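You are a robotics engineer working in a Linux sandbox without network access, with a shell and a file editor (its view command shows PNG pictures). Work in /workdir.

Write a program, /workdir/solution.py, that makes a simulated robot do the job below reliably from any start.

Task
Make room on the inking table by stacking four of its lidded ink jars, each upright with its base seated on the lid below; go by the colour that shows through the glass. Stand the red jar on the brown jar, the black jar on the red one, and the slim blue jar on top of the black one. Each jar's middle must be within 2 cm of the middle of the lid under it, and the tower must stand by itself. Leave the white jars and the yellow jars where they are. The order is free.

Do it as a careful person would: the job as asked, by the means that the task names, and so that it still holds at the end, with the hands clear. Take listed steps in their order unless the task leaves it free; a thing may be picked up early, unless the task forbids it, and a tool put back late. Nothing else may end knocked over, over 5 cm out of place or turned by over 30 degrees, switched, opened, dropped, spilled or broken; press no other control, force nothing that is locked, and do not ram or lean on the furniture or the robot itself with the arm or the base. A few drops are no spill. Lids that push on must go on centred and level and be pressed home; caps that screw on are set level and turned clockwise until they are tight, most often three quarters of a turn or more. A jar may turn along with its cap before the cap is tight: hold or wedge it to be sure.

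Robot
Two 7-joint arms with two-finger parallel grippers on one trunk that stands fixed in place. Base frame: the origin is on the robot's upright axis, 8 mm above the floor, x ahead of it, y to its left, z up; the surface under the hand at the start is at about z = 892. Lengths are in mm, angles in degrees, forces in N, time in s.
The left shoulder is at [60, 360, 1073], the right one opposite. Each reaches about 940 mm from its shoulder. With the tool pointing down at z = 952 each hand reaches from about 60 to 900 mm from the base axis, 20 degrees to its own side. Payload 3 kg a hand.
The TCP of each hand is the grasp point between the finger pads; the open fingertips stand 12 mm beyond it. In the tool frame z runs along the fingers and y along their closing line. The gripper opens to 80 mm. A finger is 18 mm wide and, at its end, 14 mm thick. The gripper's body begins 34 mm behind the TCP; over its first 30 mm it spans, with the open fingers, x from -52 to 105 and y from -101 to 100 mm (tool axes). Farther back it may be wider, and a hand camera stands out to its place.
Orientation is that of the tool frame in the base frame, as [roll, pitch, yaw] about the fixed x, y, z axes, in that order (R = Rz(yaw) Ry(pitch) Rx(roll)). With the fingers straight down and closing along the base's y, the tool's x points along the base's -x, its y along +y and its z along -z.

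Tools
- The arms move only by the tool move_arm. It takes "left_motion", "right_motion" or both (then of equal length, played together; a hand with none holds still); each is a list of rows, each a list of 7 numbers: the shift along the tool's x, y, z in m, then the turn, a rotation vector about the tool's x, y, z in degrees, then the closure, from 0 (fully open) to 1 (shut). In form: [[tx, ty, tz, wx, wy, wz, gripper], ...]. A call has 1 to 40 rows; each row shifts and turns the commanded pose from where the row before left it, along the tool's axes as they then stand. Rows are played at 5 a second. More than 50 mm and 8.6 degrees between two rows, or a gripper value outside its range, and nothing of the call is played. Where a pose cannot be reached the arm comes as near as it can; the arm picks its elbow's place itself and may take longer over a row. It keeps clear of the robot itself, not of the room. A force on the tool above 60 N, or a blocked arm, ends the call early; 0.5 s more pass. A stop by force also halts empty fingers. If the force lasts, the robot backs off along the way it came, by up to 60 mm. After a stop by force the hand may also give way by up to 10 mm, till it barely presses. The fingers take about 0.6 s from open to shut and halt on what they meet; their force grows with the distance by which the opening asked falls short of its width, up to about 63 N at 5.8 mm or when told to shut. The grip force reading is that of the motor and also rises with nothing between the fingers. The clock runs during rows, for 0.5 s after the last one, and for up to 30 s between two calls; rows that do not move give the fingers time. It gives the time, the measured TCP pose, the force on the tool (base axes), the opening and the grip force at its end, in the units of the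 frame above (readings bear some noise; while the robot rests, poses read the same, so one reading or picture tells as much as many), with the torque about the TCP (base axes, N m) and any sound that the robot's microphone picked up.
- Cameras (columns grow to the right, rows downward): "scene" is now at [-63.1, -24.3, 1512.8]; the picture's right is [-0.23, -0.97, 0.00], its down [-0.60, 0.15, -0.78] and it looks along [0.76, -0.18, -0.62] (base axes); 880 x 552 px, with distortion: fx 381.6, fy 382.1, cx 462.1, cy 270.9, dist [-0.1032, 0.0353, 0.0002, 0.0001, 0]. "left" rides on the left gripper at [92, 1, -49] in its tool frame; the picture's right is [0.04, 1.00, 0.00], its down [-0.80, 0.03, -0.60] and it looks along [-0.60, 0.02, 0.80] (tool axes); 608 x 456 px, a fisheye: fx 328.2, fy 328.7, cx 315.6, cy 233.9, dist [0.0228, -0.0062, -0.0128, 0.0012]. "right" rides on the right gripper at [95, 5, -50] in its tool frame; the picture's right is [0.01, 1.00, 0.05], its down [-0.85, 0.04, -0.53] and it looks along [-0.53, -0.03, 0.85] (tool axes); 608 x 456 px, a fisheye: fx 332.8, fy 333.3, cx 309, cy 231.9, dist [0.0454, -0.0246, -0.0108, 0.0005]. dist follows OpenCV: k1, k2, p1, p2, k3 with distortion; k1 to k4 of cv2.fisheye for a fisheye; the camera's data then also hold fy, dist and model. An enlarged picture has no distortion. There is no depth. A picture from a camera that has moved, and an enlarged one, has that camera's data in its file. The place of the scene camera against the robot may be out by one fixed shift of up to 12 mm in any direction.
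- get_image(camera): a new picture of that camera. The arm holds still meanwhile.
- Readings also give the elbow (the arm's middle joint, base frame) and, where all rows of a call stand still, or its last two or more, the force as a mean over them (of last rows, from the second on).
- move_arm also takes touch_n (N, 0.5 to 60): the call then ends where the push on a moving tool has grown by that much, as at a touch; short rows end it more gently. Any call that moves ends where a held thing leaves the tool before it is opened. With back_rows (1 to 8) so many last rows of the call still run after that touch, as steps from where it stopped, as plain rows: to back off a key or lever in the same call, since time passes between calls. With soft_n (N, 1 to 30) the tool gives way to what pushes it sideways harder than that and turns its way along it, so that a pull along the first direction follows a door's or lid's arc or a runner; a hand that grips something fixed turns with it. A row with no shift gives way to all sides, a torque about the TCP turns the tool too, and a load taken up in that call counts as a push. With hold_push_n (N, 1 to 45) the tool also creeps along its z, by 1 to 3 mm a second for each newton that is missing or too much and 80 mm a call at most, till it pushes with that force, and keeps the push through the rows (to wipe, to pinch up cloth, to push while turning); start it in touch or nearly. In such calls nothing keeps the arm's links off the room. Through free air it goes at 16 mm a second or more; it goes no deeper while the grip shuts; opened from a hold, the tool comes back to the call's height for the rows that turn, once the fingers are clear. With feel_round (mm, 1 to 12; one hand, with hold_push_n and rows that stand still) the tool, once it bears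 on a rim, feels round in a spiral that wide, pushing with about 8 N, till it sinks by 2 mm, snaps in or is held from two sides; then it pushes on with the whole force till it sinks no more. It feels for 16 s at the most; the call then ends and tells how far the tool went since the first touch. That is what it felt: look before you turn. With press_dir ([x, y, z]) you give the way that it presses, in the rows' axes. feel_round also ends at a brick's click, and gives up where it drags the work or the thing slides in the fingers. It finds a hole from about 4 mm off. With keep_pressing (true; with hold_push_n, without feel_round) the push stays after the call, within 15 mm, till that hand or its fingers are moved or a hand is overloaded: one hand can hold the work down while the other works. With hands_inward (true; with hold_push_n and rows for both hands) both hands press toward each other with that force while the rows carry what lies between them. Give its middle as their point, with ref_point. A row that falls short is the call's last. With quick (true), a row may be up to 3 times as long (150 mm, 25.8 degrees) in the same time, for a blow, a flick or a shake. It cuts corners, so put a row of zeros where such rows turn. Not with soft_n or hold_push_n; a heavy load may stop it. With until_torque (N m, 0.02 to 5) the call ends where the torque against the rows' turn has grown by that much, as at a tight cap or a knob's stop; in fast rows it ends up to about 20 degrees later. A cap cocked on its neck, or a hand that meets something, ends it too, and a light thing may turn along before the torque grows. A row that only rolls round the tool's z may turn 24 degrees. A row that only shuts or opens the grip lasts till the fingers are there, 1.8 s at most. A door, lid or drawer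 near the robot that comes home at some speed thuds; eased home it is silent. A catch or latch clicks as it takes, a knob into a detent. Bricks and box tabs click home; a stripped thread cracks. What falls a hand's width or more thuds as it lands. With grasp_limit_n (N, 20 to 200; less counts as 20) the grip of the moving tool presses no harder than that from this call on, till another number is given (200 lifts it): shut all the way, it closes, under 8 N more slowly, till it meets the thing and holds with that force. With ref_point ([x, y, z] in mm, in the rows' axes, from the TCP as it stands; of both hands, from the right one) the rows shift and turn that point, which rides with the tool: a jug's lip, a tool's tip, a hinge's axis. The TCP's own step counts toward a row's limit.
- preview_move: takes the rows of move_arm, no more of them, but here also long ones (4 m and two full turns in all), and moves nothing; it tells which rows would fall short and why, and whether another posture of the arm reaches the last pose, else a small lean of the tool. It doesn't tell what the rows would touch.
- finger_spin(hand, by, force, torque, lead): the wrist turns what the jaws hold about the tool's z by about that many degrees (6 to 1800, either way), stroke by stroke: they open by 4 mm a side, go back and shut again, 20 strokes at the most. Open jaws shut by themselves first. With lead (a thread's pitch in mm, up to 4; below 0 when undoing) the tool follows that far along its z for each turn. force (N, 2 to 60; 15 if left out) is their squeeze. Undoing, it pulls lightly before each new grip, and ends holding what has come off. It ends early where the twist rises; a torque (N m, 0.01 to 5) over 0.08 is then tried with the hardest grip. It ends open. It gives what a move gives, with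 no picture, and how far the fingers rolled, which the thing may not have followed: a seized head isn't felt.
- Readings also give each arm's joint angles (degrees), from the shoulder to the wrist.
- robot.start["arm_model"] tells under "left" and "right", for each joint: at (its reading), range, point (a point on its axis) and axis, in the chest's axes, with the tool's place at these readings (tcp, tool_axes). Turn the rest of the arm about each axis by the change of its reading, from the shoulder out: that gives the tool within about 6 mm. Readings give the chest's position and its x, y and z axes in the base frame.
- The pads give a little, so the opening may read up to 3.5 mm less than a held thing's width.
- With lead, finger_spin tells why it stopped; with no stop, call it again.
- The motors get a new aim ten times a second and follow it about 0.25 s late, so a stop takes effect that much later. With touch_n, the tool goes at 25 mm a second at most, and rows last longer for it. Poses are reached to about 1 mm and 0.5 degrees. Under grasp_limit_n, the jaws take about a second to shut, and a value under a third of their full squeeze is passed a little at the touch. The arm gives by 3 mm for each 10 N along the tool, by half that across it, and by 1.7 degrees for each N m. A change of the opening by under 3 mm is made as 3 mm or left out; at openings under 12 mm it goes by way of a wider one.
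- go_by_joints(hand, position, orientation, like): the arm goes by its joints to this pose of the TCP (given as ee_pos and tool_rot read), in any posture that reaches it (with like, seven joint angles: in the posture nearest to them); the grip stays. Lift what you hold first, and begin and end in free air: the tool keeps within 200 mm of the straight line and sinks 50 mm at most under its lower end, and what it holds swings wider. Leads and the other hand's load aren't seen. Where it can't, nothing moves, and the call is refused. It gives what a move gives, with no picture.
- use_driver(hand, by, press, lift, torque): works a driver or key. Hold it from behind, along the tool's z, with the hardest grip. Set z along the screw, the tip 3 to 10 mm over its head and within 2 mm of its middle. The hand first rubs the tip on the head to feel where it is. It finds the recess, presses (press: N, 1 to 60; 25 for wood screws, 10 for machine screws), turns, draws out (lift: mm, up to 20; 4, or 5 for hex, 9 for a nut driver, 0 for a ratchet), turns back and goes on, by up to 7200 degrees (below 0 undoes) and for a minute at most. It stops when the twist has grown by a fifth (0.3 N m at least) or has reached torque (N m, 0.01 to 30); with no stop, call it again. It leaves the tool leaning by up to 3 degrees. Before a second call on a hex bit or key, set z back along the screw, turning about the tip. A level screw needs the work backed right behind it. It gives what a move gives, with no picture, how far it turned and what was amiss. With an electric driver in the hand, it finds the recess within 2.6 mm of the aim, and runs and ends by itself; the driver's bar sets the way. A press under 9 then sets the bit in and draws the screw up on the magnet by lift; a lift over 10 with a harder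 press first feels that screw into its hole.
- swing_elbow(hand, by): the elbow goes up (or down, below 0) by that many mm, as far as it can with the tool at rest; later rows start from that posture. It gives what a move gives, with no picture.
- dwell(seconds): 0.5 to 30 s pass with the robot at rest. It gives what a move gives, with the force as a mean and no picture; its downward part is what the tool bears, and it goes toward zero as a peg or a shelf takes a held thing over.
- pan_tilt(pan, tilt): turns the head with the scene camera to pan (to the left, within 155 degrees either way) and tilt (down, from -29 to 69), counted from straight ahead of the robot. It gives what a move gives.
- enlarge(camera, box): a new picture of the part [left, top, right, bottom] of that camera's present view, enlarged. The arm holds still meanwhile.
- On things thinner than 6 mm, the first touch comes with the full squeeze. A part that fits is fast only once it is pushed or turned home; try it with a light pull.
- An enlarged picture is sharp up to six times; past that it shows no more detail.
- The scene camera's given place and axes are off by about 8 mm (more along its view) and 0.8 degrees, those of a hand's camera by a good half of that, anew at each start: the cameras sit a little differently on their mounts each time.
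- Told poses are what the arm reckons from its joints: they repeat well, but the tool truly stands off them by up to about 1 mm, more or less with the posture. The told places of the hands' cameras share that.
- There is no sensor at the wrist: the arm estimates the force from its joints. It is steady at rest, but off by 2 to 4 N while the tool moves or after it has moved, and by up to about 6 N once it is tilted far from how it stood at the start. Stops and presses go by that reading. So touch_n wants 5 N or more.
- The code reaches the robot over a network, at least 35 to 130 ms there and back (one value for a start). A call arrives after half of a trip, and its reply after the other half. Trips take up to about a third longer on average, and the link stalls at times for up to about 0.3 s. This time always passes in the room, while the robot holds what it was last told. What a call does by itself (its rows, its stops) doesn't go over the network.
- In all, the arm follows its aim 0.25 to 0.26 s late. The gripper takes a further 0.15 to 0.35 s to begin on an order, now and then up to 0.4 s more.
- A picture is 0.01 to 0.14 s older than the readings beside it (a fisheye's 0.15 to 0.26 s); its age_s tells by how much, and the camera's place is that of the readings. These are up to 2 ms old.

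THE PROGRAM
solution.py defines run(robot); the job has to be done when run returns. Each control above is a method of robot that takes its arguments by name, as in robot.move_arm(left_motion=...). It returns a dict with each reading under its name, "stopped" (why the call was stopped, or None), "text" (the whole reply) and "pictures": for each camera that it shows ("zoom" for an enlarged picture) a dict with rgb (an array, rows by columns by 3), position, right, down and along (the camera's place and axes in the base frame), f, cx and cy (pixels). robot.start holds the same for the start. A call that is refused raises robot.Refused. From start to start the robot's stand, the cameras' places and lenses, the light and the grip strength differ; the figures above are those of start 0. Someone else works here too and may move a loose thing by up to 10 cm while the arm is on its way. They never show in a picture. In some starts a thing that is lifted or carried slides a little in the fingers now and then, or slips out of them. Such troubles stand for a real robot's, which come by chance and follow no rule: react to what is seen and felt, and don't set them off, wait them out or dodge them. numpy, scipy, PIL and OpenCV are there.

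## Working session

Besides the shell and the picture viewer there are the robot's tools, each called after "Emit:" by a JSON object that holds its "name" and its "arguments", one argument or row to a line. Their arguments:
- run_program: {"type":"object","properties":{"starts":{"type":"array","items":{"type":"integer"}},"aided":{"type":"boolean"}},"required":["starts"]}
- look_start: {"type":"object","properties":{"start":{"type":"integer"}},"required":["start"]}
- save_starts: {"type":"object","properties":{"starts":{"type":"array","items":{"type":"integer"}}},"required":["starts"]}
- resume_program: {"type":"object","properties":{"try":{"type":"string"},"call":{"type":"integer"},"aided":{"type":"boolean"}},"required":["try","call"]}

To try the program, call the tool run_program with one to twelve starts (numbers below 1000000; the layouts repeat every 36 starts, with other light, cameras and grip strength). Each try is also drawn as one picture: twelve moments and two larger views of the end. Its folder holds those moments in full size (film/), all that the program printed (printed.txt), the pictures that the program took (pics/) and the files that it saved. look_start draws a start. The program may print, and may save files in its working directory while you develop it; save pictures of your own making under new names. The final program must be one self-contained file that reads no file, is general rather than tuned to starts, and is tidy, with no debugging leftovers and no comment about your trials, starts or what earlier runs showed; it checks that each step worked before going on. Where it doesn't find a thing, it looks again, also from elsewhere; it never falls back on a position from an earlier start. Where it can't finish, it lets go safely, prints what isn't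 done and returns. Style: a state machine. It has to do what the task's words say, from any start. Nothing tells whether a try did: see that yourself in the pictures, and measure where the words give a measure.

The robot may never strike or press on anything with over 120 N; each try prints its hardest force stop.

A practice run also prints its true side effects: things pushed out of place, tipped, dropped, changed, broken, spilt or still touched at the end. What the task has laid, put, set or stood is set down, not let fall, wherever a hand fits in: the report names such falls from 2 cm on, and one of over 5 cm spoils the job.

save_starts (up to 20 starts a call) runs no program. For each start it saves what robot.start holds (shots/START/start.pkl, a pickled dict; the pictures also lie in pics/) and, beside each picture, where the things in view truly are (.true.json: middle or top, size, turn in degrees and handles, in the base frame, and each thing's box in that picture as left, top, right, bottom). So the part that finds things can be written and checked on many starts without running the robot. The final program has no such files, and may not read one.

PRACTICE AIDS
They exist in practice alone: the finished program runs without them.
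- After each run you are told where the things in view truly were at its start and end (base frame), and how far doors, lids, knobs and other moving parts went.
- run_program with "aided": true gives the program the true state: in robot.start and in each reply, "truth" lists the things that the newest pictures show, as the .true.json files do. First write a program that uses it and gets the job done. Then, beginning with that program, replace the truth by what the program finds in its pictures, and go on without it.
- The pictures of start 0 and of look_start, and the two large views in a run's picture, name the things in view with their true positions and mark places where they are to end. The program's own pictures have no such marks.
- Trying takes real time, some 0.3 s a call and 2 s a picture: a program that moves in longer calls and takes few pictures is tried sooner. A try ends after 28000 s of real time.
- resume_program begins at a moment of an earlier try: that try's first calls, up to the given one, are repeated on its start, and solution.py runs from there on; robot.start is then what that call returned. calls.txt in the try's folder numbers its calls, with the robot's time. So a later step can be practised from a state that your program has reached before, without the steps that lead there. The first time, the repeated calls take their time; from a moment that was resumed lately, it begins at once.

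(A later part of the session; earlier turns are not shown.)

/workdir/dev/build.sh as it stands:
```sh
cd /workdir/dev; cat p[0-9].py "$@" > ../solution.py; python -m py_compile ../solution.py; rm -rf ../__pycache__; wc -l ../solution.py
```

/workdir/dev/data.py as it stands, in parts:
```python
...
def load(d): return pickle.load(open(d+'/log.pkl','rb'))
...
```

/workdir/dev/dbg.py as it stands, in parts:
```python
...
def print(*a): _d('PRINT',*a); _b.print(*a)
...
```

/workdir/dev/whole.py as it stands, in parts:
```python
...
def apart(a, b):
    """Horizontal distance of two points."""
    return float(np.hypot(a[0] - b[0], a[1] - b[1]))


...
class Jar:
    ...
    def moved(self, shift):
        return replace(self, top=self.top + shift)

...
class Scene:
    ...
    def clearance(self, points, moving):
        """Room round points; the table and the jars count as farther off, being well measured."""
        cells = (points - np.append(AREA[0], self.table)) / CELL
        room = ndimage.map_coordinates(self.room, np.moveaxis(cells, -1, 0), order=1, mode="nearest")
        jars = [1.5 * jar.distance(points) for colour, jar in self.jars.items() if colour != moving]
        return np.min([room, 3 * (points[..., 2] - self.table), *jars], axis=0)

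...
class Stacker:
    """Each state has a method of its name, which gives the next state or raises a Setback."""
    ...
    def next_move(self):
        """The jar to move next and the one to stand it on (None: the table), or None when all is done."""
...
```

```bash
cd /workdir/dev; for r in 011_start40 013_start50 016_start80 016_start9; do echo $r; grep -B6 -E "isn't where|no jar found" ../runs/$r/dbg.txt | cut -c1-200 | head -9; done; python - <<'E'
import pickle,glob,numpy as np
L=pickle.load(open('../runs/020_start108/log.pkl','rb'))
print([len(e['truth']) for e in L][:12]); print(L[0]['truth'][0])
n=0
for r in sorted(glob.glob('../runs/0[12]*/log.pkl')):
    L=[e for e in pickle.load(open(r,'rb')) if e.get('truth')]
    S=[e for e in L if e['tag']=='survey']
    if len(S)<18: continue
    n+=1
    def things(S): return {(t['name'],*np.round(t['centre'])) for e in S for t in e['truth'][4:] if t['name'] not in('lid',) and 'centre' in t}
    a,b=things(S[:9]),things(S[-9:])
    mv=[]
    for t in b:
        d=[np.linalg.norm(np.subtract(t[1:],u[1:])) for u in a if u[0]==t[0]]
        if d and 6<min(d)<130 : mv.append((t[0],[int(x) for x in t[1:]],int(min(d))))
    if mv: print(r[8:21],mv)
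print(n)
E
```

```text
011_start40
    64.4 left 5 [ 501.9 -132.5  997.6 -150.1  -62.2] F [-1.7, 2.0, -2.3] w 80.1 0.0 elb [17.6  7.4 -3.1]  
    69.7 left 23 [ 396.9  399.4 1319.8  -41.8   18.1] F [0.2, 0.4, 0.8] w 80.1 0.1 elb [-12.7 123.2 -14.6]  
STATE survey 69.7
   calibrate -> (902.6575311964427, {'left': array([-2.4,  6.3,  9.8, -0.2,  0.2,  0.4]), 'right': array([ 3. ,  3.1, -9.2, -0.2, -0. , -0.1]), 'scene': array([-7.2,  3.6, 13. , -0.4, -0.8,  0.3])}, 0
   standing_jars -> {'red': [609.8 -31.4 963.1]  r25.0 h60.4, 'black': [ 784.6 -106.2  967.7]  r25.0 h65.0, 'brown': [ 615.  -188.4  963.3]  r25.5 h60.6}
   fallen_jars -> {}
PRINT SURVEY: no jar found for blue
STATE survey 86.1
   calibrate -> (902.4245782189114, {'left': array([-2.7,  6. , 10.2, -0.2,  0.2,  0.3]), 'right': array([ 3. ,  2.9, -9. , -0.2, -0. , -0.1]), 'scene': array([-4.8,  4.6, 12.4, -0.4, -0.9,  0.3])}, 0
013_start50
   slide [0. 0. 0.] like 0.77 0.77
    173.6 right 19 [ 614.3 -162.6 1086.6   74.6   -5.1] F [0.2, 2.2, -1.2] w 58.8 49.0 elb [-19.7  59.   -7.7]  
STATE set_down 173.6
   pic 40 right [([614.0, -166.0, 982.0], 0), ([616.0, -168.0, 920.0], 0), ([614.0, -162.0, 1082.0], 0), ([721.0, 70.0, 928.0], 0)]
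   slide [ 0.2  0.9 -1.1] like 0.62 0.61
   fit 0.53 [ -5. -16.   0.]
PRINT SET_DOWN: the red jar isn't where it was
--
   slide [ 0.5  0.9 -0.1] like 0.73 0.52
016_start80
    330.2 left 5 [ 736.6   85.   994.3 -134.8  -23.7] F [1.1, 0.3, 0.3] w 80.0 0.0 elb [-36.8 -76.1 -19.8]  
    334.8 left 20 [ 401.   400.2 1320.6  -42.2   18. ] F [0.4, -2.0, -0.9] w 80.0 0.0 elb [ 19.1 232.7 -56. ]  
STATE survey 334.8
   calibrate -> (908.6172879866024, {'left': array([-2.6,  1.4, -0.3, -0.1,  0.1, -0. ]), 'right': array([-2.9, -0.5, -9.4, -0.1,  0.1,  0.2]), 'scene': array([ -2.9,  -1. , -15.7,  -0.6,   0.4,   0.4
   standing_jars -> {'black': [ 665.2 -123.8 1097.4]  r25.0 h65.0, 'red': [ 666.2 -125.8 1031.5]  r25.5 h60.6, 'brown': [ 666.2 -128.8  970.1]  r25.5 h60.6}
   fallen_jars -> {}
PRINT SURVEY: no jar found for blue
STATE survey 350.3
   calibrate -> (907.5364536186363, {'left': array([-4.2,  0.9,  1.3, -0. ,  0.2, -0.1]), 'right': array([-3.3, -0.9, -7.1, -0.1,  0.2,  0.2]), 'scene': array([ -0.1,   0.9, -13.7,  -0.5,   0.3,   0.3
016_start9
    469.0 right 5 [ 708.9  -68.6 1044.1  126.2    8.3] F [0.1, -1.3, -0.3] w 79.7 0.1 elb [-25.2  78.5 -23.3]  
    473.6 right 20 [ 401.3 -399.1 1321.2   42.    17.9] F [0.5, -1.2, 1.5] w 79.7 0.2 elb [  16.2 -224.1  -50.9]  
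STATE survey 473.6
   calibrate -> (903.0708640085048, {'left': array([-1. , -0.1,  6.1, -0.6, -0.3, -0.1]), 'right': array([ 1.3, -2.9, -5.9, -0.7, -0.3,  0.4]), 'scene': array([-2.2, -7.2, 14.8, -0.1,  0.6, -0.4])}, 0
   standing_jars -> {'black': [ 674.  -255.4 1091.9]  r25.0 h65.0, 'red': [ 673.  -256.4 1025.5]  r25.5 h60.4, 'brown': [ 673.  -257.4  963.9]  r25.0 h59.6}
   fallen_jars -> {}
PRINT SURVEY: no jar found for blue
STATE survey 489.5
   calibrate -> (903.9293037936663, {'left': array([-0.8,  0.1,  5.2, -0.6, -0.3, -0.1]), 'right': array([ 1.2, -2.5, -6.9, -0.7, -0.2,  0.4]), 'scene': array([ 0.6, -7.9, 12.9, -0.1,  0.6, -0.4])}, 0
[6, 6, 14, 14, 16, 16, 5, 5, 5, 14, 14, 14]
{'name': 'ink jar', 'centre': [670.0, -58.0, 921.0], 'size': [60.0, 60.0, 58.0], 'yaw': -7.0, 'tilt': 0, 'foot_top_z': [892.0, 950.0]}
46
```

```bash
cd /workdir/dev; cat > x5.py <<'E'


_todo={'red':['red','brown'],'black':['black'],'blue':['blue']}
_plan=Stacker.plan
def _p(self):
    m=self.next_move()
    if m and _todo.get(m[0]):
        c=_todo[m[0]].pop(0); rng=np.random.default_rng(int(self.scene.table*1000))
        while True:
            a=rng.uniform(0,6.28); s=rng.choice([9,14,22,30,45,70,100])*np.array([np.cos(a),np.sin(a),0])
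            j=self.scene.jars[c].moved(s)
            if all(apart(j.top,o.top)>80 for q,o in self.scene.jars.items() if q!=c) and self.scene.clearance(j.top[None],c)[0]>60: break
        self.scene.jars[c]=self.seen[c]=j; print('stale',c,s)
    return _plan(self)
Stacker.plan=_p
E
sh build.sh dbg.py x5.py
```

```text
1285 ../solution.py
```

Emit:
{"name": "run_program", "arguments": {
  "starts": [108,116,118,123],
  "aided": true
}}

```text
start 108: the program ran to its end; ended at 401 s after 230 calls; force stops 0; side effects: none; picture: runs/021_start108/film.png
truly, at the start (base frame, mm): ink jar middle [670.0, -58.0, 921.0], turned -7.0 degrees; ink jar middle [681.0, -192.0, 921.0], turned -19.0 degrees; ink jar middle [831.0, -127.0, 923.0], turned 9.0 degrees; ink jar middle [788.0, 30.0, 928.0], turned 10.0 degrees; lid middle [634.0, -363.0, 957.0], turned 8.0 degrees; lid middle [670.0, -58.0, 947.0], turned -7.0 degrees; lid middle [788.0, 30.0, 962.0], turned 10.0 degrees; ink jar middle [634.0, -363.0, 926.0], turned 8.0 degrees; lid middle [700.0, -408.0, 952.0], turned -26.0 degrees; lid middle [681.0, -192.0, 947.0], turned -19.0 degrees; ink jar middle [700.0, -408.0, 923.0], turned -26.0 degrees; water spray bottle trigger middle [857.0, -398.0, 1072.0], turned to -0.0 degrees (shut 0.0, open 20.0); lid middle [630.0, -593.0, 937.0], turned 21.0 degrees; ink jar middle [630.0, -593.0, 916.0], turned 21.0 degrees; lid middle [831.0, -127.0, 952.0], turned 9.0 degrees
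truly, at the end (base frame, mm): ink jar middle [680.0, -191.0, 982.0], turned -22.0 degrees; ink jar middle [681.0, -192.0, 921.0], turned -19.0 degrees; ink jar middle [680.0, -191.0, 1046.0], turned 9.0 degrees; ink jar middle [679.0, -191.0, 1118.0], turned 11.0 degrees; lid middle [679.0, -191.0, 1151.0], turned 11.0 degrees; lid middle [680.0, -191.0, 1075.0], turned 9.0 degrees; lid middle [634.0, -363.0, 957.0], turned 8.0 degrees
truly, parts that move: water spray bottle trigger turns from 0 (shut) to 20 (open) degrees: -0 at the start, -0 to -0 on the way, -0 at the end
stale red [20.6 40.   0. ]
GRASP: the red jar isn't where it was
stale brown [-18.6 -11.7   0. ]
SET_DOWN: the brown jar isn't where it was
stale black [ 2.8 -8.6  0. ]
GRASP: the black jar isn't where it was
stale blue [11.2 18.9  0. ]
GRASP: the blue jar isn't where it was
Done: the red jar stands on the brown one, 2 mm off its middle.
Done: the black jar stands on the red one, 0 mm off its middle.
Done: the blue jar stands on the black one, 1 mm off its middle.

start 116: the program ran to its end; ended at 400 s after 230 calls; force stops 0; side effects: none; picture: runs/021_start116/film.png
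truly, at the start (base frame, mm): ink jar middle [633.0, 14.0, 937.0], turned 20.0 degrees; ink jar middle [667.0, -127.0, 937.0], turned 12.0 degrees; ink jar middle [810.0, -9.0, 939.0], turned -14.0 degrees; ink jar middle [750.0, 103.0, 944.0], turned 17.0 degrees; lid middle [711.0, 535.0, 1122.0], turned -49.0 degrees; lid middle [649.0, -296.0, 973.0], turned 18.0 degrees; lid middle [667.0, -127.0, 963.0], turned 12.0 degrees; alcohol can middle [768.0, 304.0, 1002.0], turned 42.0 degrees; ink jar middle [649.0, -296.0, 942.0], turned 18.0 degrees; lid middle [633.0, 14.0, 963.0], turned 20.0 degrees; drawing ink bottle middle [711.0, 535.0, 1017.0], turned -49.0 degrees; lid middle [722.0, -330.0, 968.0], turned -17.0 degrees; lid middle [750.0, 103.0, 978.0], turned 17.0 degrees; ink jar middle [722.0, -330.0, 939.0], turned -17.0 degrees; lid middle [810.0, -9.0, 968.0], turned -14.0 degrees; lid middle [682.0, -524.0, 953.0], turned 30.0 degrees
truly, at the end (base frame, mm): ink jar middle [667.0, -125.0, 998.0], turned 0.0 degrees; ink jar middle [667.0, -127.0, 937.0], turned 12.0 degrees; ink jar middle [668.0, -126.0, 1062.0], turned -14.0 degrees; ink jar middle [668.0, -126.0, 1134.0], turned 20.0 degrees; lid middle [711.0, 535.0, 1122.0], turned -49.0 degrees; lid middle [668.0, -126.0, 1167.0], turned 20.0 degrees; lid middle [649.0, -296.0, 973.0], turned 18.0 degrees; lid middle [668.0, -126.0, 1091.0], turned -14.0 degrees
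truly, parts that move: water spray bottle trigger turns from 0 (shut) to 20 (open) degrees: -0 at the start, -0 to -0 on the way, -0 at the end
stale red [-18.6  11.7   0. ]
GRASP: the red jar isn't where it was
stale brown [ 12.6 -68.9   0. ]
SET_DOWN: the brown jar isn't where it was
stale black [-14.7 -68.4   0. ]
GRASP: the black jar isn't where it was
stale blue [12.1 18.4  0. ]
GRASP: the blue jar isn't where it was
Done: the red jar stands on the brown one, 2 mm off its middle.
Done: the black jar stands on the red one, 1 mm off its middle.
Done: the blue jar stands on the black one, 0 mm off its middle.

start 118: the program ran to its end; ended at 655 s after 326 calls; force stops 0; side effects: none; picture: runs/021_start118/film.png
truly, at the start (base frame, mm): ink jar middle [616.0, 22.0, 923.0], turned 16.0 degrees; ink jar middle [638.0, -142.0, 923.0], turned -19.0 degrees; ink jar middle [777.0, -35.0, 925.0], turned 1.0 degrees; ink jar middle [755.0, 92.0, 930.0], turned 11.0 degrees; lid middle [589.0, 146.0, 1087.0], turned -77.0 degrees; vegetable oil bottle middle [589.0, 146.0, 993.0], turned -77.0 degrees; lid middle [594.0, -291.0, 959.0], turned 10.0 degrees; lid middle [661.0, -335.0, 954.0], turned -24.0 degrees; lid middle [638.0, -142.0, 949.0], turned -19.0 degrees; water spray bottle trigger middle [857.0, -333.0, 1074.0], turned to -0.0 degrees (shut 0.0, open 20.0); ink jar middle [594.0, -291.0, 928.0], turned 10.0 degrees; ink jar middle [661.0, -335.0, 925.0], turned -24.0 degrees; lid middle [616.0, 22.0, 949.0], turned 16.0 degrees; lid middle [755.0, 92.0, 964.0], turned 11.0 degrees; water spray bottle middle [874.0, -308.0, 1006.0], turned 55.0 degrees; lid middle [777.0, -35.0, 954.0], turned 1.0 degrees
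truly, at the end (base frame, mm): ink jar middle [640.0, -142.0, 984.0], turned 75.0 degrees; ink jar middle [638.0, -142.0, 923.0], turned -19.0 degrees; ink jar middle [640.0, -141.0, 1048.0], turned -31.0 degrees; ink jar middle [638.0, -141.0, 1120.0], turned -167.0 degrees; lid middle [638.0, -141.0, 1153.0], turned -167.0 degrees; lid middle [589.0, 146.0, 1087.0], turned -77.0 degrees; lid middle [594.0, -291.0, 959.0], turned 10.0 degrees; lid middle [640.0, -141.0, 1077.0], turned -31.0 degrees; lid middle [764.0, 514.0, 1101.0], turned -27.0 degrees; lid middle [597.0, -522.0, 939.0], turned 23.0 degrees
truly, parts that move: water spray bottle trigger turns from 0 (shut) to 20 (open) degrees: -0 at the start, -0 to -0 on the way, -0 at the end
stale red [ 13.7 -17.2   0. ]
GRASP: the red jar isn't where it was
stale brown [69.8 -4.8  0. ]
CARRY: the red jar has slipped
stale black [ 4.7 -7.7  0. ]
GRASP: the black jar isn't where it was
stale blue [7.2 5.4 0. ]
GRASP: the blue jar isn't where it was
CARRY: the blue jar has slipped
Done: the red jar stands on the brown one, 2 mm off its middle.
Done: the black jar stands on the red one, 1 mm off its middle.
Done: the blue jar stands on the black one, 1 mm off its middle.

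start 123: the program ran to its end; ended at 351 s after 189 calls; force stops 0; side effects: none; picture: runs/021_start123/film.png
truly, at the start (base frame, mm): ink jar middle [615.0, -7.0, 932.0], turned 13.0 degrees; ink jar middle [620.0, -150.0, 932.0], turned -3.0 degrees; ink jar middle [781.0, -73.0, 934.0], turned -19.0 degrees; ink jar middle [736.0, 82.0, 939.0], turned -2.0 degrees; lid middle [571.0, -316.0, 968.0], turned 7.0 degrees; lid middle [637.0, -363.0, 963.0], turned -27.0 degrees; lid middle [620.0, -150.0, 958.0], turned -3.0 degrees; ink jar middle [571.0, -316.0, 937.0], turned 7.0 degrees; ink jar middle [637.0, -363.0, 934.0], turned -27.0 degrees; water spray bottle trigger middle [830.0, -338.0, 1083.0], turned to -0.0 degrees (shut 0.0, open 20.0); lid middle [736.0, 82.0, 973.0], turned -2.0 degrees; alcohol can middle [790.0, 275.0, 998.0], turned -159.0 degrees; lid middle [615.0, -7.0, 958.0], turned 13.0 degrees; lid middle [563.0, -547.0, 948.0], turned 20.0 degrees; lid middle [781.0, -73.0, 963.0], turned -19.0 degrees; lid middle [801.0, 483.0, 1132.0], turned -11.0 degrees
truly, at the end (base frame, mm): ink jar middle [620.0, -149.0, 993.0], turned 0.0 degrees; ink jar middle [620.0, -150.0, 932.0], turned -3.0 degrees; ink jar middle [613.0, -152.0, 1057.0], turned -48.0 degrees; ink jar middle [607.0, -157.0, 1129.0], turned -1.0 degrees; lid middle [607.0, -157.0, 1162.0], turned -1.0 degrees; lid middle [571.0, -316.0, 968.0], turned 7.0 degrees; lid middle [613.0, -152.0, 1086.0], turned -48.0 degrees; lid middle [637.0, -363.0, 963.0], turned -27.0 degrees; lid middle [563.0, -547.0, 948.0], turned 20.0 degrees; ink jar middle [571.0, -316.0, 937.0], turned 7.0 degrees; lid middle [620.0, -149.0, 1019.0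], turned 0.0 degrees; lid middle [801.0, 483.0, 1132.0], turned -11.0 degrees
truly, parts that move: water spray bottle trigger turns from 0 (shut) to 20 (open) degrees: -0 at the start, -0 to -0 on the way, -0 at the end
stale red [ 44.2 -54.2   0. ]
GRASP: the red jar isn't where it was
stale brown [ 11.1 -27.9   0. ]
SET_DOWN: the brown jar isn't where it was
stale black [5.1 7.4 0. ]
stale blue [5.6 7.1 0. ]
Done: the red jar stands on the brown one, 1 mm off its middle.
Done: the black jar stands on the red one, 7 mm off its middle.
Done: the blue jar stands on the black one, 8 mm off its middle.
```

```bash
cd /workdir/dev; sh build.sh; cd ..; grep -n -i -E "truth|open\(|pickle|dbg|debug|trial|start [0-9]|todo|imwrite|\.save" solution.py; grep -n "print(" solution.py; awk 'length>110' solution.py | wc -l; python -m pyflakes solution.py 2>&1 | head; md5sum solution.py; cp solution.py dev/final_candidate.py
```

```text
1224 ../solution.py
920:    def ease_open(self, hand):
1181:        controls.ease_open(hand)
1187:            controls.ease_open(hand)
1217:            self.controls.ease_open(hand)
986:                print(f"{state.name}: {setback}")
1010:                print(f"Done: the {upper} jar stands on the {lower} one, {offset:.0f} mm off its middle.")
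1012:                print(f"Not done: the {upper} jar wasn't seen standing centred on the {lower} one.")
0
python3.13: No module named pyflakes
25a6890b292c3029205e1d768d16dd2c  solution.py
```

Emit:
{"name": "run_program", "arguments": {
  "starts": [20,21,22,23,26,29,32,35,301,402,503,604]
}}

```text
start 20: the program ran to its end; ended at 211 s after 128 calls; force stops 0; side effects: none; picture: runs/022_start20/film.png
truly, at the start (base frame, mm): ink jar middle [662.0, -43.0, 926.0], turned -5.0 degrees; ink jar middle [656.0, -199.0, 926.0], turned -26.0 degrees; ink jar middle [812.0, -134.0, 928.0], turned 5.0 degrees; ink jar middle [772.0, 25.0, 933.0], turned 13.0 degrees; lid middle [608.0, -368.0, 962.0], turned 7.0 degrees; lid middle [656.0, -199.0, 952.0], turned -26.0 degrees; lid middle [673.0, -415.0, 957.0], turned -27.0 degrees; ink jar middle [608.0, -368.0, 931.0], turned 7.0 degrees; water spray bottle trigger middle [855.0, -338.0, 1077.0], turned to -0.0 degrees (shut 0.0, open 20.0); ink jar middle [673.0, -415.0, 928.0], turned -27.0 degrees; soft ground bottle middle [799.0, 234.0, 967.0], turned 41.0 degrees; lid middle [772.0, 25.0, 967.0], turned 13.0 degrees; lid middle [662.0, -43.0, 952.0], turned -5.0 degrees; lid middle [833.0, 446.0, 1122.0], turned -53.0 degrees; lid middle [812.0, -134.0, 957.0], turned 5.0 degrees; water spray bottle middle [886.0, -336.0, 1009.0], turned 4.0 degrees
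truly, at the end (base frame, mm): ink jar middle [654.0, -198.0, 987.0], turned -30.0 degrees; ink jar middle [657.0, -198.0, 926.0], turned -26.0 degrees; ink jar middle [654.0, -197.0, 1051.0], turned 0.0 degrees; ink jar middle [654.0, -196.0, 1123.0], turned 13.0 degrees; lid middle [654.0, -196.0, 1156.0], turned 13.0 degrees; lid middle [654.0, -197.0, 1080.0], turned 0.0 degrees; lid middle [608.0, -368.0, 962.0], turned 7.0 degrees; lid middle [654.0, -198.0, 1013.0], turned -30.0 degrees; ink jar middle [608.0, -368.0, 931.0], turned 7.0 degrees
truly, parts that move: water spray bottle trigger turns from 0 (shut) to 20 (open) degrees: -0 at the start, -0 to -0 on the way, -0 at the end
Done: the red jar stands on the brown one, 2 mm off its middle.
Done: the black jar stands on the red one, 1 mm off its middle.
Done: the blue jar stands on the black one, 1 mm off its middle.

start 21: the program ran to its end; ended at 238 s after 128 calls; force stops 0; side effects: none; picture: runs/022_start21/film.png
truly, at the start (base frame, mm): ink jar middle [634.0, 101.0, 927.0], turned 8.0 degrees; ink jar middle [665.0, -38.0, 927.0], turned 4.0 degrees; ink jar middle [803.0, 66.0, 930.0], turned 22.0 degrees; ink jar middle [753.0, 199.0, 935.0], turned -8.0 degrees; funnel middle [558.0, 329.0, 961.0], turned -69.0 degrees; lid middle [657.0, -205.0, 963.0], turned 19.0 degrees; lid middle [730.0, -238.0, 958.0], turned -16.0 degrees; ink jar middle [657.0, -205.0, 932.0], turned 19.0 degrees; lid middle [665.0, -38.0, 953.0], turned 4.0 degrees; ink jar middle [730.0, -238.0, 930.0], turned -16.0 degrees; lid middle [634.0, 101.0, 953.0], turned 8.0 degrees; water spray bottle trigger middle [917.0, -131.0, 1078.0], turned to -0.0 degrees (shut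 0.0, open 20.0); lid middle [694.0, -432.0, 943.0], turned 31.0 degrees; lid middle [753.0, 199.0, 968.0], turned -8.0 degrees; ink jar middle [694.0, -432.0, 922.0], turned 31.0 degrees; beige rag middle [833.0, -346.0, 906.0], its own corners [[816.0, -453.0, 899.0], [911.0, -436.0, 900.0], [864.0, -286.0, 905.0], [721.0, -282.0, 901.0]], 73% lying open
truly, at the end (base frame, mm): ink jar middle [665.0, -37.0, 989.0], turned -7.0 degrees; ink jar middle [665.0, -38.0, 927.0], turned 4.0 degrees; ink jar middle [665.0, -37.0, 1053.0], turned 22.0 degrees; ink jar middle [663.0, -35.0, 1124.0], turned -8.0 degrees; funnel middle [558.0, 329.0, 961.0], turned -69.0 degrees; lid middle [725.0, 616.0, 1138.0], turned -49.0 degrees
truly, parts that move: water spray bottle trigger turns from 0 (shut) to 20 (open) degrees: -0 at the start, -0 to -0 on the way, -0 at the end
Done: the red jar stands on the brown one, 1 mm off its middle.
Done: the black jar stands on the red one, 0 mm off its middle.
Done: the blue jar stands on the black one, 4 mm off its middle.

start 22: the program ran to its end; ended at 230 s after 128 calls; force stops 0; side effects: none; picture: runs/022_start22/film.png
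truly, at the start (base frame, mm): ink jar middle [656.0, 74.0, 922.0], turned 8.0 degrees; ink jar middle [697.0, -90.0, 922.0], turned 3.0 degrees; ink jar middle [835.0, 32.0, 925.0], turned -1.0 degrees; ink jar middle [778.0, 156.0, 930.0], turned -7.0 degrees; lid middle [691.0, -243.0, 958.0], turned 19.0 degrees; lid middle [765.0, -276.0, 953.0], turned -15.0 degrees; ink jar middle [691.0, -243.0, 927.0], turned 19.0 degrees; lid middle [656.0, 74.0, 948.0], turned 8.0 degrees; ink jar middle [765.0, -276.0, 925.0], turned -15.0 degrees; lid middle [697.0, -90.0, 948.0], turned 3.0 degrees; lid middle [778.0, 156.0, 963.0], turned -7.0 degrees; lid middle [729.0, -470.0, 938.0], turned 32.0 degrees; rosin bottle middle [730.0, 371.0, 958.0], turned -104.0 degrees; ink jar middle [729.0, -470.0, 917.0], turned 32.0 degrees; beige rag middle [868.0, -383.0, 901.0], its own corners [[852.0, -491.0, 894.0], [946.0, -473.0, 895.0], [899.0, -324.0, 900.0], [756.0, -320.0, 896.0]], 73% lying open; lid middle [983.0, -95.0, 1087.0], turned -158.0 degrees
truly, at the end (base frame, mm): ink jar middle [697.0, -88.0, 984.0], turned -37.0 degrees; ink jar middle [697.0, -90.0, 922.0], turned 3.0 degrees; ink jar middle [698.0, -89.0, 1048.0], turned -1.0 degrees; ink jar middle [698.0, -88.0, 1119.0], turned -6.0 degrees
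truly, parts that move: water spray bottle trigger turns from 0 (shut) to 20 (open) degrees: -0 at the start, -0 to -0 on the way, -0 at the end
Done: the red jar stands on the brown one, 1 mm off its middle.
Done: the black jar stands on the red one, 1 mm off its middle.
Done: the blue jar stands on the black one, 2 mm off its middle.

start 23: the program ran to its end; ended at 208 s after 128 calls; force stops 0; side effects: none; picture: runs/022_start23/film.png
truly, at the start (base frame, mm): ink jar middle [622.0, -10.0, 929.0], turned -16.0 degrees; ink jar middle [626.0, -155.0, 929.0], turned -11.0 degrees; ink jar middle [770.0, -63.0, 932.0], turned 1.0 degrees; ink jar middle [732.0, 85.0, 937.0], turned -8.0 degrees; lid middle [600.0, -319.0, 965.0], turned 13.0 degrees; lid middle [669.0, -360.0, 960.0], turned -22.0 degrees; lid middle [626.0, -155.0, 955.0], turned -11.0 degrees; ink jar middle [600.0, -319.0, 934.0], turned 13.0 degrees; ink jar middle [669.0, -360.0, 932.0], turned -22.0 degrees; water spray bottle trigger middle [834.0, -324.0, 1080.0], turned to -0.0 degrees (shut 0.0, open 20.0); tack reducer bottle middle [689.0, 253.0, 1020.0], turned 110.0 degrees; lid middle [732.0, 85.0, 970.0], turned -8.0 degrees; lid middle [622.0, -10.0, 955.0], turned -16.0 degrees; lid middle [770.0, -63.0, 960.0], turned 1.0 degrees; water spray bottle middle [863.0, -314.0, 1012.0], turned 19.0 degrees; lid middle [613.0, -549.0, 945.0], turned 25.0 degrees
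truly, at the end (base frame, mm): ink jar middle [626.0, -154.0, 991.0], turned -16.0 degrees; ink jar middle [626.0, -155.0, 929.0], turned -11.0 degrees; ink jar middle [627.0, -152.0, 1055.0], turned -29.0 degrees; ink jar middle [626.0, -152.0, 1126.0], turned -8.0 degrees; lid middle [626.0, -152.0, 1160.0], turned -8.0 degrees; lid middle [627.0, -152.0, 1083.0], turned -29.0 degrees; lid middle [600.0, -319.0, 965.0], turned 13.0 degrees; lid middle [746.0, 494.0, 1112.0], turned 43.0 degrees; ink jar middle [600.0, -319.0, 934.0], turned 13.0 degrees; lid middle [669.0, -360.0, 960.0], turned -22.0 degrees; lid middle [626.0, -154.0, 1017.0], turned -16.0 degrees
truly, parts that move: water spray bottle trigger turns from 0 (shut) to 20 (open) degrees: -0 at the start, -0 to -0 on the way, -0 at the end
Done: the red jar stands on the brown one, 1 mm off its middle.
Done: the black jar stands on the red one, 2 mm off its middle.
Done: the blue jar stands on the black one, 0 mm off its middle.

start 26: the program ran to its end; ended at 213 s after 128 calls; force stops 0; side effects: none; picture: runs/022_start26/film.png
truly, at the start (base frame, mm): ink jar middle [639.0, -44.0, 929.0], turned -21.0 degrees; ink jar middle [650.0, -197.0, 929.0], turned -2.0 degrees; ink jar middle [805.0, -105.0, 932.0], turned 0.0 degrees; ink jar middle [760.0, 30.0, 937.0], turned -22.0 degrees; lid middle [595.0, -349.0, 965.0], turned 7.0 degrees; lid middle [650.0, -197.0, 955.0], turned -2.0 degrees; lid middle [661.0, -396.0, 960.0], turned -27.0 degrees; ink jar middle [595.0, -349.0, 934.0], turned 7.0 degrees; ink jar middle [661.0, -396.0, 932.0], turned -27.0 degrees; water spray bottle trigger middle [882.0, -334.0, 1080.0], turned to -0.0 degrees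 (shut 0.0, open 20.0); lid middle [825.0, 450.0, 1129.0], turned 28.0 degrees; lid middle [760.0, 30.0, 970.0], turned -22.0 degrees; lid middle [639.0, -44.0, 955.0], turned -21.0 degrees; lid middle [805.0, -105.0, 960.0], turned 0.0 degrees; drawing ink bottle middle [825.0, 450.0, 1017.0], turned 28.0 degrees; lid middle [587.0, -579.0, 945.0], turned 20.0 degrees
truly, at the end (base frame, mm): ink jar middle [650.0, -198.0, 991.0], turned -51.0 degrees; ink jar middle [650.0, -197.0, 929.0], turned -2.0 degrees; ink jar middle [650.0, -197.0, 1055.0], turned 14.0 degrees; ink jar middle [650.0, -198.0, 1126.0], turned -21.0 degrees; lid middle [650.0, -198.0, 1160.0], turned -21.0 degrees; lid middle [650.0, -197.0, 1083.0], turned 14.0 degrees; lid middle [595.0, -349.0, 965.0], turned 7.0 degrees; lid middle [650.0, -198.0, 1017.0], turned -51.0 degrees; ink jar middle [595.0, -349.0, 934.0], turned 7.0 degrees; lid middle [661.0, -396.0, 960.0], turned -27.0 degrees
truly, parts that move: water spray bottle trigger turns from 0 (shut) to 20 (open) degrees: -0 at the start, -0 to -0 on the way, -0 at the end
Done: the red jar stands on the brown one, 2 mm off its middle.
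Done: the black jar stands on the red one, 1 mm off its middle.
Done: the blue jar stands on the black one, 1 mm off its middle.

start 29: the program ran to its end; ended at 211 s after 128 calls; force stops 0; side effects: none; picture: runs/022_start29/film.png
truly, at the start (base frame, mm): ink jar middle [661.0, -22.0, 936.0], turned -14.0 degrees; ink jar middle [692.0, -182.0, 936.0], turned 3.0 degrees; ink jar middle [835.0, -90.0, 939.0], turned 10.0 degrees; ink jar middle [793.0, 31.0, 944.0], turned 12.0 degrees; lid middle [635.0, -343.0, 972.0], turned 8.0 degrees; lid middle [701.0, -390.0, 967.0], turned -27.0 degrees; ink jar middle [635.0, -343.0, 941.0], turned 8.0 degrees; lid middle [692.0, -182.0, 962.0], turned 3.0 degrees; ink jar middle [701.0, -390.0, 939.0], turned -27.0 degrees; degreaser bottle middle [797.0, 193.0, 1053.0], turned -175.0 degrees; lid middle [661.0, -22.0, 962.0], turned -14.0 degrees; lid middle [629.0, -574.0, 952.0], turned 20.0 degrees; ink jar middle [629.0, -574.0, 931.0], turned 20.0 degrees; lid middle [793.0, 31.0, 977.0], turned 12.0 degrees; beige rag middle [782.0, -515.0, 916.0], its own corners [[745.0, -617.0, 908.0], [842.0, -618.0, 909.0], [824.0, -463.0, 914.0], [684.0, -431.0, 910.0]], 73% lying open; lid middle [835.0, -90.0, 967.0], turned 10.0 degrees
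truly, at the end (base frame, mm): ink jar middle [691.0, -181.0, 998.0], turned -44.0 degrees; ink jar middle [692.0, -182.0, 936.0], turned 3.0 degrees; ink jar middle [692.0, -181.0, 1062.0], turned -35.0 degrees; ink jar middle [691.0, -181.0, 1133.0], turned 12.0 degrees; lid middle [691.0, -181.0, 1167.0], turned 12.0 degrees; lid middle [635.0, -343.0, 972.0], turned 8.0 degrees; lid middle [692.0, -181.0, 1090.0], turned -35.0 degrees
truly, parts that move: water spray bottle trigger turns from 0 (shut) to 20 (open) degrees: -0 at the start, -0 to -0 on the way, -0 at the end
Done: the red jar stands on the brown one, 2 mm off its middle.
Done: the black jar stands on the red one, 1 mm off its middle.
Done: the blue jar stands on the black one, 1 mm off its middle.

start 32: the program ran to its end; ended at 231 s after 129 calls; force stops 0; side effects: none; picture: runs/022_start32/film.png
truly, at the start (base frame, mm): ink jar middle [641.0, 73.0, 924.0], turned 11.0 degrees; ink jar middle [686.0, -88.0, 924.0], turned -6.0 degrees; ink jar middle [818.0, 22.0, 927.0], turned 4.0 degrees; ink jar middle [747.0, 182.0, 932.0], turned 8.0 degrees; alcohol can middle [637.0, 358.0, 990.0], turned -32.0 degrees; lid middle [659.0, -241.0, 960.0], turned 18.0 degrees; ink jar middle [659.0, -241.0, 929.0], turned 18.0 degrees; lid middle [732.0, -274.0, 955.0], turned -16.0 degrees; lid middle [686.0, -88.0, 950.0], turned -6.0 degrees; lid middle [747.0, 182.0, 965.0], turned 8.0 degrees; lid middle [641.0, 73.0, 950.0], turned 11.0 degrees; screen strip bottle middle [816.0, -170.0, 1030.0], turned 16.0 degrees; lid middle [726.0, 593.0, 1132.0], turned 39.0 degrees; ink jar middle [732.0, -274.0, 927.0], turned -16.0 degrees; drawing ink bottle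 middle [726.0, 593.0, 1016.0], turned 39.0 degrees; lid middle [695.0, -469.0, 940.0], turned 31.0 degrees
truly, at the end (base frame, mm): ink jar middle [686.0, -88.0, 986.0], turned -22.0 degrees; ink jar middle [686.0, -88.0, 924.0], turned -6.0 degrees; ink jar middle [687.0, -88.0, 1050.0], turned -7.0 degrees; ink jar middle [685.0, -87.0, 1121.0], turned -82.0 degrees; alcohol can middle [637.0, 358.0, 990.0], turned -32.0 degrees; lid middle [726.0, 593.0, 1132.0], turned 39.0 degrees
truly, parts that move: water spray bottle trigger turns from 0 (shut) to 20 (open) degrees: -0 at the start, -0 to -0 on the way, -0 at the end
Done: the red jar stands on the brown one, 0 mm off its middle.
Done: the black jar stands on the red one, 1 mm off its middle.
Done: the blue jar stands on the black one, 2 mm off its middle.

start 35: the program ran to its end; ended at 288 s after 160 calls; force stops 0; side effects: none; picture: runs/022_start35/film.png
truly, at the start (base frame, mm): ink jar middle [667.0, 80.0, 932.0], turned 7.0 degrees; ink jar middle [692.0, -74.0, 932.0], turned 8.0 degrees; ink jar middle [854.0, 25.0, 935.0], turned 17.0 degrees; ink jar middle [764.0, 168.0, 940.0], turned 8.0 degrees; lid middle [684.0, -247.0, 968.0], turned 18.0 degrees; lid middle [757.0, -281.0, 963.0], turned -16.0 degrees; ink jar middle [684.0, -247.0, 937.0], turned 18.0 degrees; ink jar middle [757.0, -281.0, 935.0], turned -16.0 degrees; lid middle [692.0, -74.0, 958.0], turned 8.0 degrees; water spray bottle trigger middle [937.0, -257.0, 1084.0], turned to -0.0 degrees (shut 0.0, open 20.0); lid middle [720.0, -475.0, 948.0], turned 31.0 degrees; lid middle [742.0, 593.0, 1118.0], turned -12.0 degrees; lid middle [764.0, 168.0, 973.0], turned 8.0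 degrees; lid middle [667.0, 80.0, 958.0], turned 7.0 degrees; ink jar middle [720.0, -475.0, 927.0], turned 31.0 degrees; water spray bottle middle [962.0, -239.0, 1016.0], turned 37.0 degrees
truly, at the end (base frame, mm): ink jar middle [693.0, -74.0, 994.0], turned 0.0 degrees; ink jar middle [693.0, -74.0, 932.0], turned 8.0 degrees; ink jar middle [692.0, -74.0, 1058.0], turned 17.0 degrees; ink jar middle [692.0, -74.0, 1129.0], turned 3.0 degrees; lid middle [742.0, 593.0, 1118.0], turned -12.0 degrees
truly, parts that move: water spray bottle trigger turns from 0 (shut) to 20 (open) degrees: -0 at the start, -0 to -0 on the way, -0 at the end
CARRY: the red jar has slipped
Done: the red jar stands on the brown one, 0 mm off its middle.
Done: the black jar stands on the red one, 0 mm off its middle.
Done: the blue jar stands on the black one, 1 mm off its middle.

start 301: the program ran to its end; ended at 216 s after 128 calls; force stops 0; side effects: none; picture: runs/022_start301/film.png
truly, at the start (base frame, mm): ink jar middle [614.0, 43.0, 935.0], turned 3.0 degrees; ink jar middle [622.0, -132.0, 935.0], turned -4.0 degrees; ink jar middle [776.0, -24.0, 937.0], turned 3.0 degrees; ink jar middle [736.0, 114.0, 942.0], turned -17.0 degrees; lid middle [584.0, -280.0, 971.0], turned 12.0 degrees; lid middle [614.0, 43.0, 961.0], turned 3.0 degrees; ink jar middle [584.0, -280.0, 940.0], turned 12.0 degrees; lid middle [622.0, -132.0, 961.0], turned -4.0 degrees; lid middle [653.0, -322.0, 966.0], turned -23.0 degrees; lid middle [736.0, 114.0, 976.0], turned -17.0 degrees; ink jar middle [653.0, -322.0, 937.0], turned -23.0 degrees; lid middle [594.0, -510.0, 951.0], turned 24.0 degrees; ink jar middle [594.0, -510.0, 930.0], turned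 24.0 degrees; lid middle [776.0, -24.0, 966.0], turned 3.0 degrees; lid middle [752.0, 540.0, 1134.0], turned 25.0 degrees; beige rag middle [743.0, -441.0, 914.0], its own corners [[713.0, -546.0, 907.0], [809.0, -540.0, 908.0], [780.0, -386.0, 912.0], [639.0, -364.0, 908.0]], 73% lying open
truly, at the end (base frame, mm): ink jar middle [623.0, -132.0, 996.0], turned -12.0 degrees; ink jar middle [622.0, -132.0, 935.0], turned -4.0 degrees; ink jar middle [623.0, -132.0, 1060.0], turned 3.0 degrees; ink jar middle [623.0, -132.0, 1132.0], turned -17.0 degrees; lid middle [623.0, -132.0, 1165.0], turned -17.0 degrees; lid middle [584.0, -280.0, 971.0], turned 12.0 degrees; lid middle [623.0, -132.0, 1089.0], turned 3.0 degrees; lid middle [752.0, 540.0, 1134.0], turned 25.0 degrees; lid middle [594.0, -510.0, 951.0], turned 24.0 degrees; lid middle [653.0, -322.0, 966.0], turned -23.0 degrees; ink jar middle [584.0, -280.0, 940.0], turned 12.0 degrees
truly, parts that move: water spray bottle trigger turns from 0 (shut) to 20 (open) degrees: -0 at the start, -0 to -0 on the way, -0 at the end
Done: the red jar stands on the brown one, 1 mm off its middle.
Done: the black jar stands on the red one, 1 mm off its middle.
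Done: the blue jar stands on the black one, 1 mm off its middle.

start 402: the program ran to its end; ended at 229 s after 128 calls; force stops 0; side effects: none; picture: runs/022_start402/film.png
truly, at the start (base frame, mm): ink jar middle [668.0, 91.0, 937.0], turned 23.0 degrees; ink jar middle [695.0, -60.0, 937.0], turned 3.0 degrees; ink jar middle [830.0, 51.0, 939.0], turned 3.0 degrees; ink jar middle [778.0, 164.0, 944.0], turned 20.0 degrees; lid middle [681.0, -236.0, 973.0], turned 18.0 degrees; lid middle [742.0, 588.0, 1131.0], turned -28.0 degrees; lid middle [695.0, -60.0, 963.0], turned 3.0 degrees; ink jar middle [681.0, -236.0, 942.0], turned 18.0 degrees; lid middle [755.0, -270.0, 968.0], turned -16.0 degrees; drawing ink bottle middle [742.0, 588.0, 1022.0], turned -28.0 degrees; ink jar middle [755.0, -270.0, 939.0], turned -16.0 degrees; lid middle [778.0, 164.0, 978.0], turned 20.0 degrees; lid middle [668.0, 91.0, 963.0], turned 23.0 degrees; lid middle [830.0, 51.0, 968.0], turned 3.0 degrees; lid middle [717.0, -464.0, 953.0], turned 31.0 degrees; water spray bottle trigger middle [1000.0, -242.0, 1088.0], turned to -0.0 degrees (shut 0.0, open 20.0)
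truly, at the end (base frame, mm): ink jar middle [696.0, -61.0, 998.0], turned 24.0 degrees; ink jar middle [695.0, -60.0, 937.0], turned 3.0 degrees; ink jar middle [696.0, -62.0, 1062.0], turned 13.0 degrees; ink jar middle [696.0, -61.0, 1134.0], turned 20.0 degrees; lid middle [742.0, 588.0, 1131.0], turned -28.0 degrees
truly, parts that move: water spray bottle trigger turns from 0 (shut) to 20 (open) degrees: -0 at the start, -0 to -0 on the way, -0 at the end
Done: the red jar stands on the brown one, 1 mm off its middle.
Done: the black jar stands on the red one, 1 mm off its middle.
Done: the blue jar stands on the black one, 2 mm off its middle.

start 503: the program ran to its end; ended at 398 s after 189 calls; force stops 0; side effects: table jar8 tipped; table jar8 was dropped, not set down; picture: runs/022_start503/film.png
truly, at the start (base frame, mm): ink jar middle [667.0, 79.0, 932.0], turned 7.0 degrees; ink jar middle [692.0, -74.0, 932.0], turned 8.0 degrees; ink jar middle [854.0, 24.0, 935.0], turned 17.0 degrees; ink jar middle [764.0, 168.0, 940.0], turned 8.0 degrees; lid middle [684.0, -248.0, 968.0], turned 18.0 degrees; lid middle [692.0, -74.0, 958.0], turned 8.0 degrees; ink jar middle [684.0, -248.0, 937.0], turned 18.0 degrees; lid middle [667.0, 79.0, 958.0], turned 7.0 degrees; lid middle [764.0, 168.0, 973.0], turned 8.0 degrees; lid middle [757.0, -281.0, 963.0], turned -16.0 degrees; ink jar middle [757.0, -281.0, 935.0], turned -16.0 degrees; lid middle [742.0, 593.0, 1118.0], turned -12.0 degrees; lid middle [719.0, -475.0, 948.0], turned 31.0 degrees; water spray bottle trigger middle [937.0, -257.0, 1084.0], turned to -0.0 degrees (shut 0.0, open 20.0)
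truly, at the end (base frame, mm): ink jar middle [693.0, -73.0, 994.0], turned 7.0 degrees; ink jar middle [692.0, -74.0, 932.0], turned 8.0 degrees; ink jar middle [960.0, 53.0, 933.0], turned -74.0 degrees; ink jar middle [764.0, 168.0, 940.0], turned 8.0 degrees; lid middle [742.0, 593.0, 1118.0], turned -12.0 degrees
truly, parts that move: water spray bottle trigger turns from 0 (shut) to 20 (open) degrees: -0 at the start, -0 to -0 on the way, -0 at the end
CARRY: the left hand fell short of its goal (stopped in row 4 (left hand): the held thing left the tool; the commanded pose is now the measured one)
PLAN: there is no clear way to move the black jar
PLAN: there is no clear way to move the black jar
PLAN: there is no clear way to move the black jar
PLAN: there is no clear way to move the black jar
PLAN: there is no clear way to move the black jar
PLAN: there is no clear way to move the black jar
PLAN: there is no clear way to move the black jar
Done: the red jar stands on the brown one, 1 mm off its middle.
Not done: the black jar wasn't seen standing centred on the red one.
Not done: the blue jar wasn't seen standing centred on the black one.

start 604: the program ran to its end; ended at 214 s after 128 calls; force stops 0; side effects: none; picture: runs/022_start604/film.png
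truly, at the start (base frame, mm): ink jar middle [616.0, 80.0, 924.0], turned -4.0 degrees; ink jar middle [644.0, -74.0, 924.0], turned 4.0 degrees; ink jar middle [806.0, 39.0, 926.0], turned -4.0 degrees; ink jar middle [735.0, 190.0, 931.0], turned -3.0 degrees; lid middle [642.0, -230.0, 960.0], turned 18.0 degrees; lid middle [644.0, -74.0, 950.0], turned 4.0 degrees; lid middle [716.0, -264.0, 955.0], turned -16.0 degrees; ink jar middle [642.0, -230.0, 929.0], turned 18.0 degrees; water spray bottle trigger middle [904.0, -183.0, 1075.0], turned to -0.0 degrees (shut 0.0, open 20.0); ink jar middle [716.0, -264.0, 926.0], turned -16.0 degrees; lid middle [735.0, 190.0, 965.0], turned -3.0 degrees; lid middle [699.0, 598.0, 1113.0], turned 7.0 degrees; lid middle [616.0, 80.0, 950.0], turned -4.0 degrees; lid middle [806.0, 39.0, 955.0], turned -4.0 degrees; drawing ink bottle middle [699.0, 598.0, 1006.0], turned 7.0 degrees; water spray bottle middle [925.0, -160.0, 1007.0], turned 48.0 degrees
truly, at the end (base frame, mm): ink jar middle [645.0, -73.0, 985.0], turned -19.0 degrees; ink jar middle [644.0, -74.0, 924.0], turned 4.0 degrees; ink jar middle [645.0, -74.0, 1049.0], turned -4.0 degrees; ink jar middle [645.0, -74.0, 1120.0], turned -3.0 degrees; lid middle [699.0, 598.0, 1113.0], turned 7.0 degrees; lid middle [644.0, -74.0, 1154.0], turned -3.0 degrees
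truly, parts that move: water spray bottle trigger turns from 0 (shut) to 20 (open) degrees: -0 at the start, -0 to -0 on the way, -0 at the end
Done: the red jar stands on the brown one, 1 mm off its middle.
Done: the black jar stands on the red one, 1 mm off its middle.
Done: the blue jar stands on the black one, 0 mm off its middle.
```

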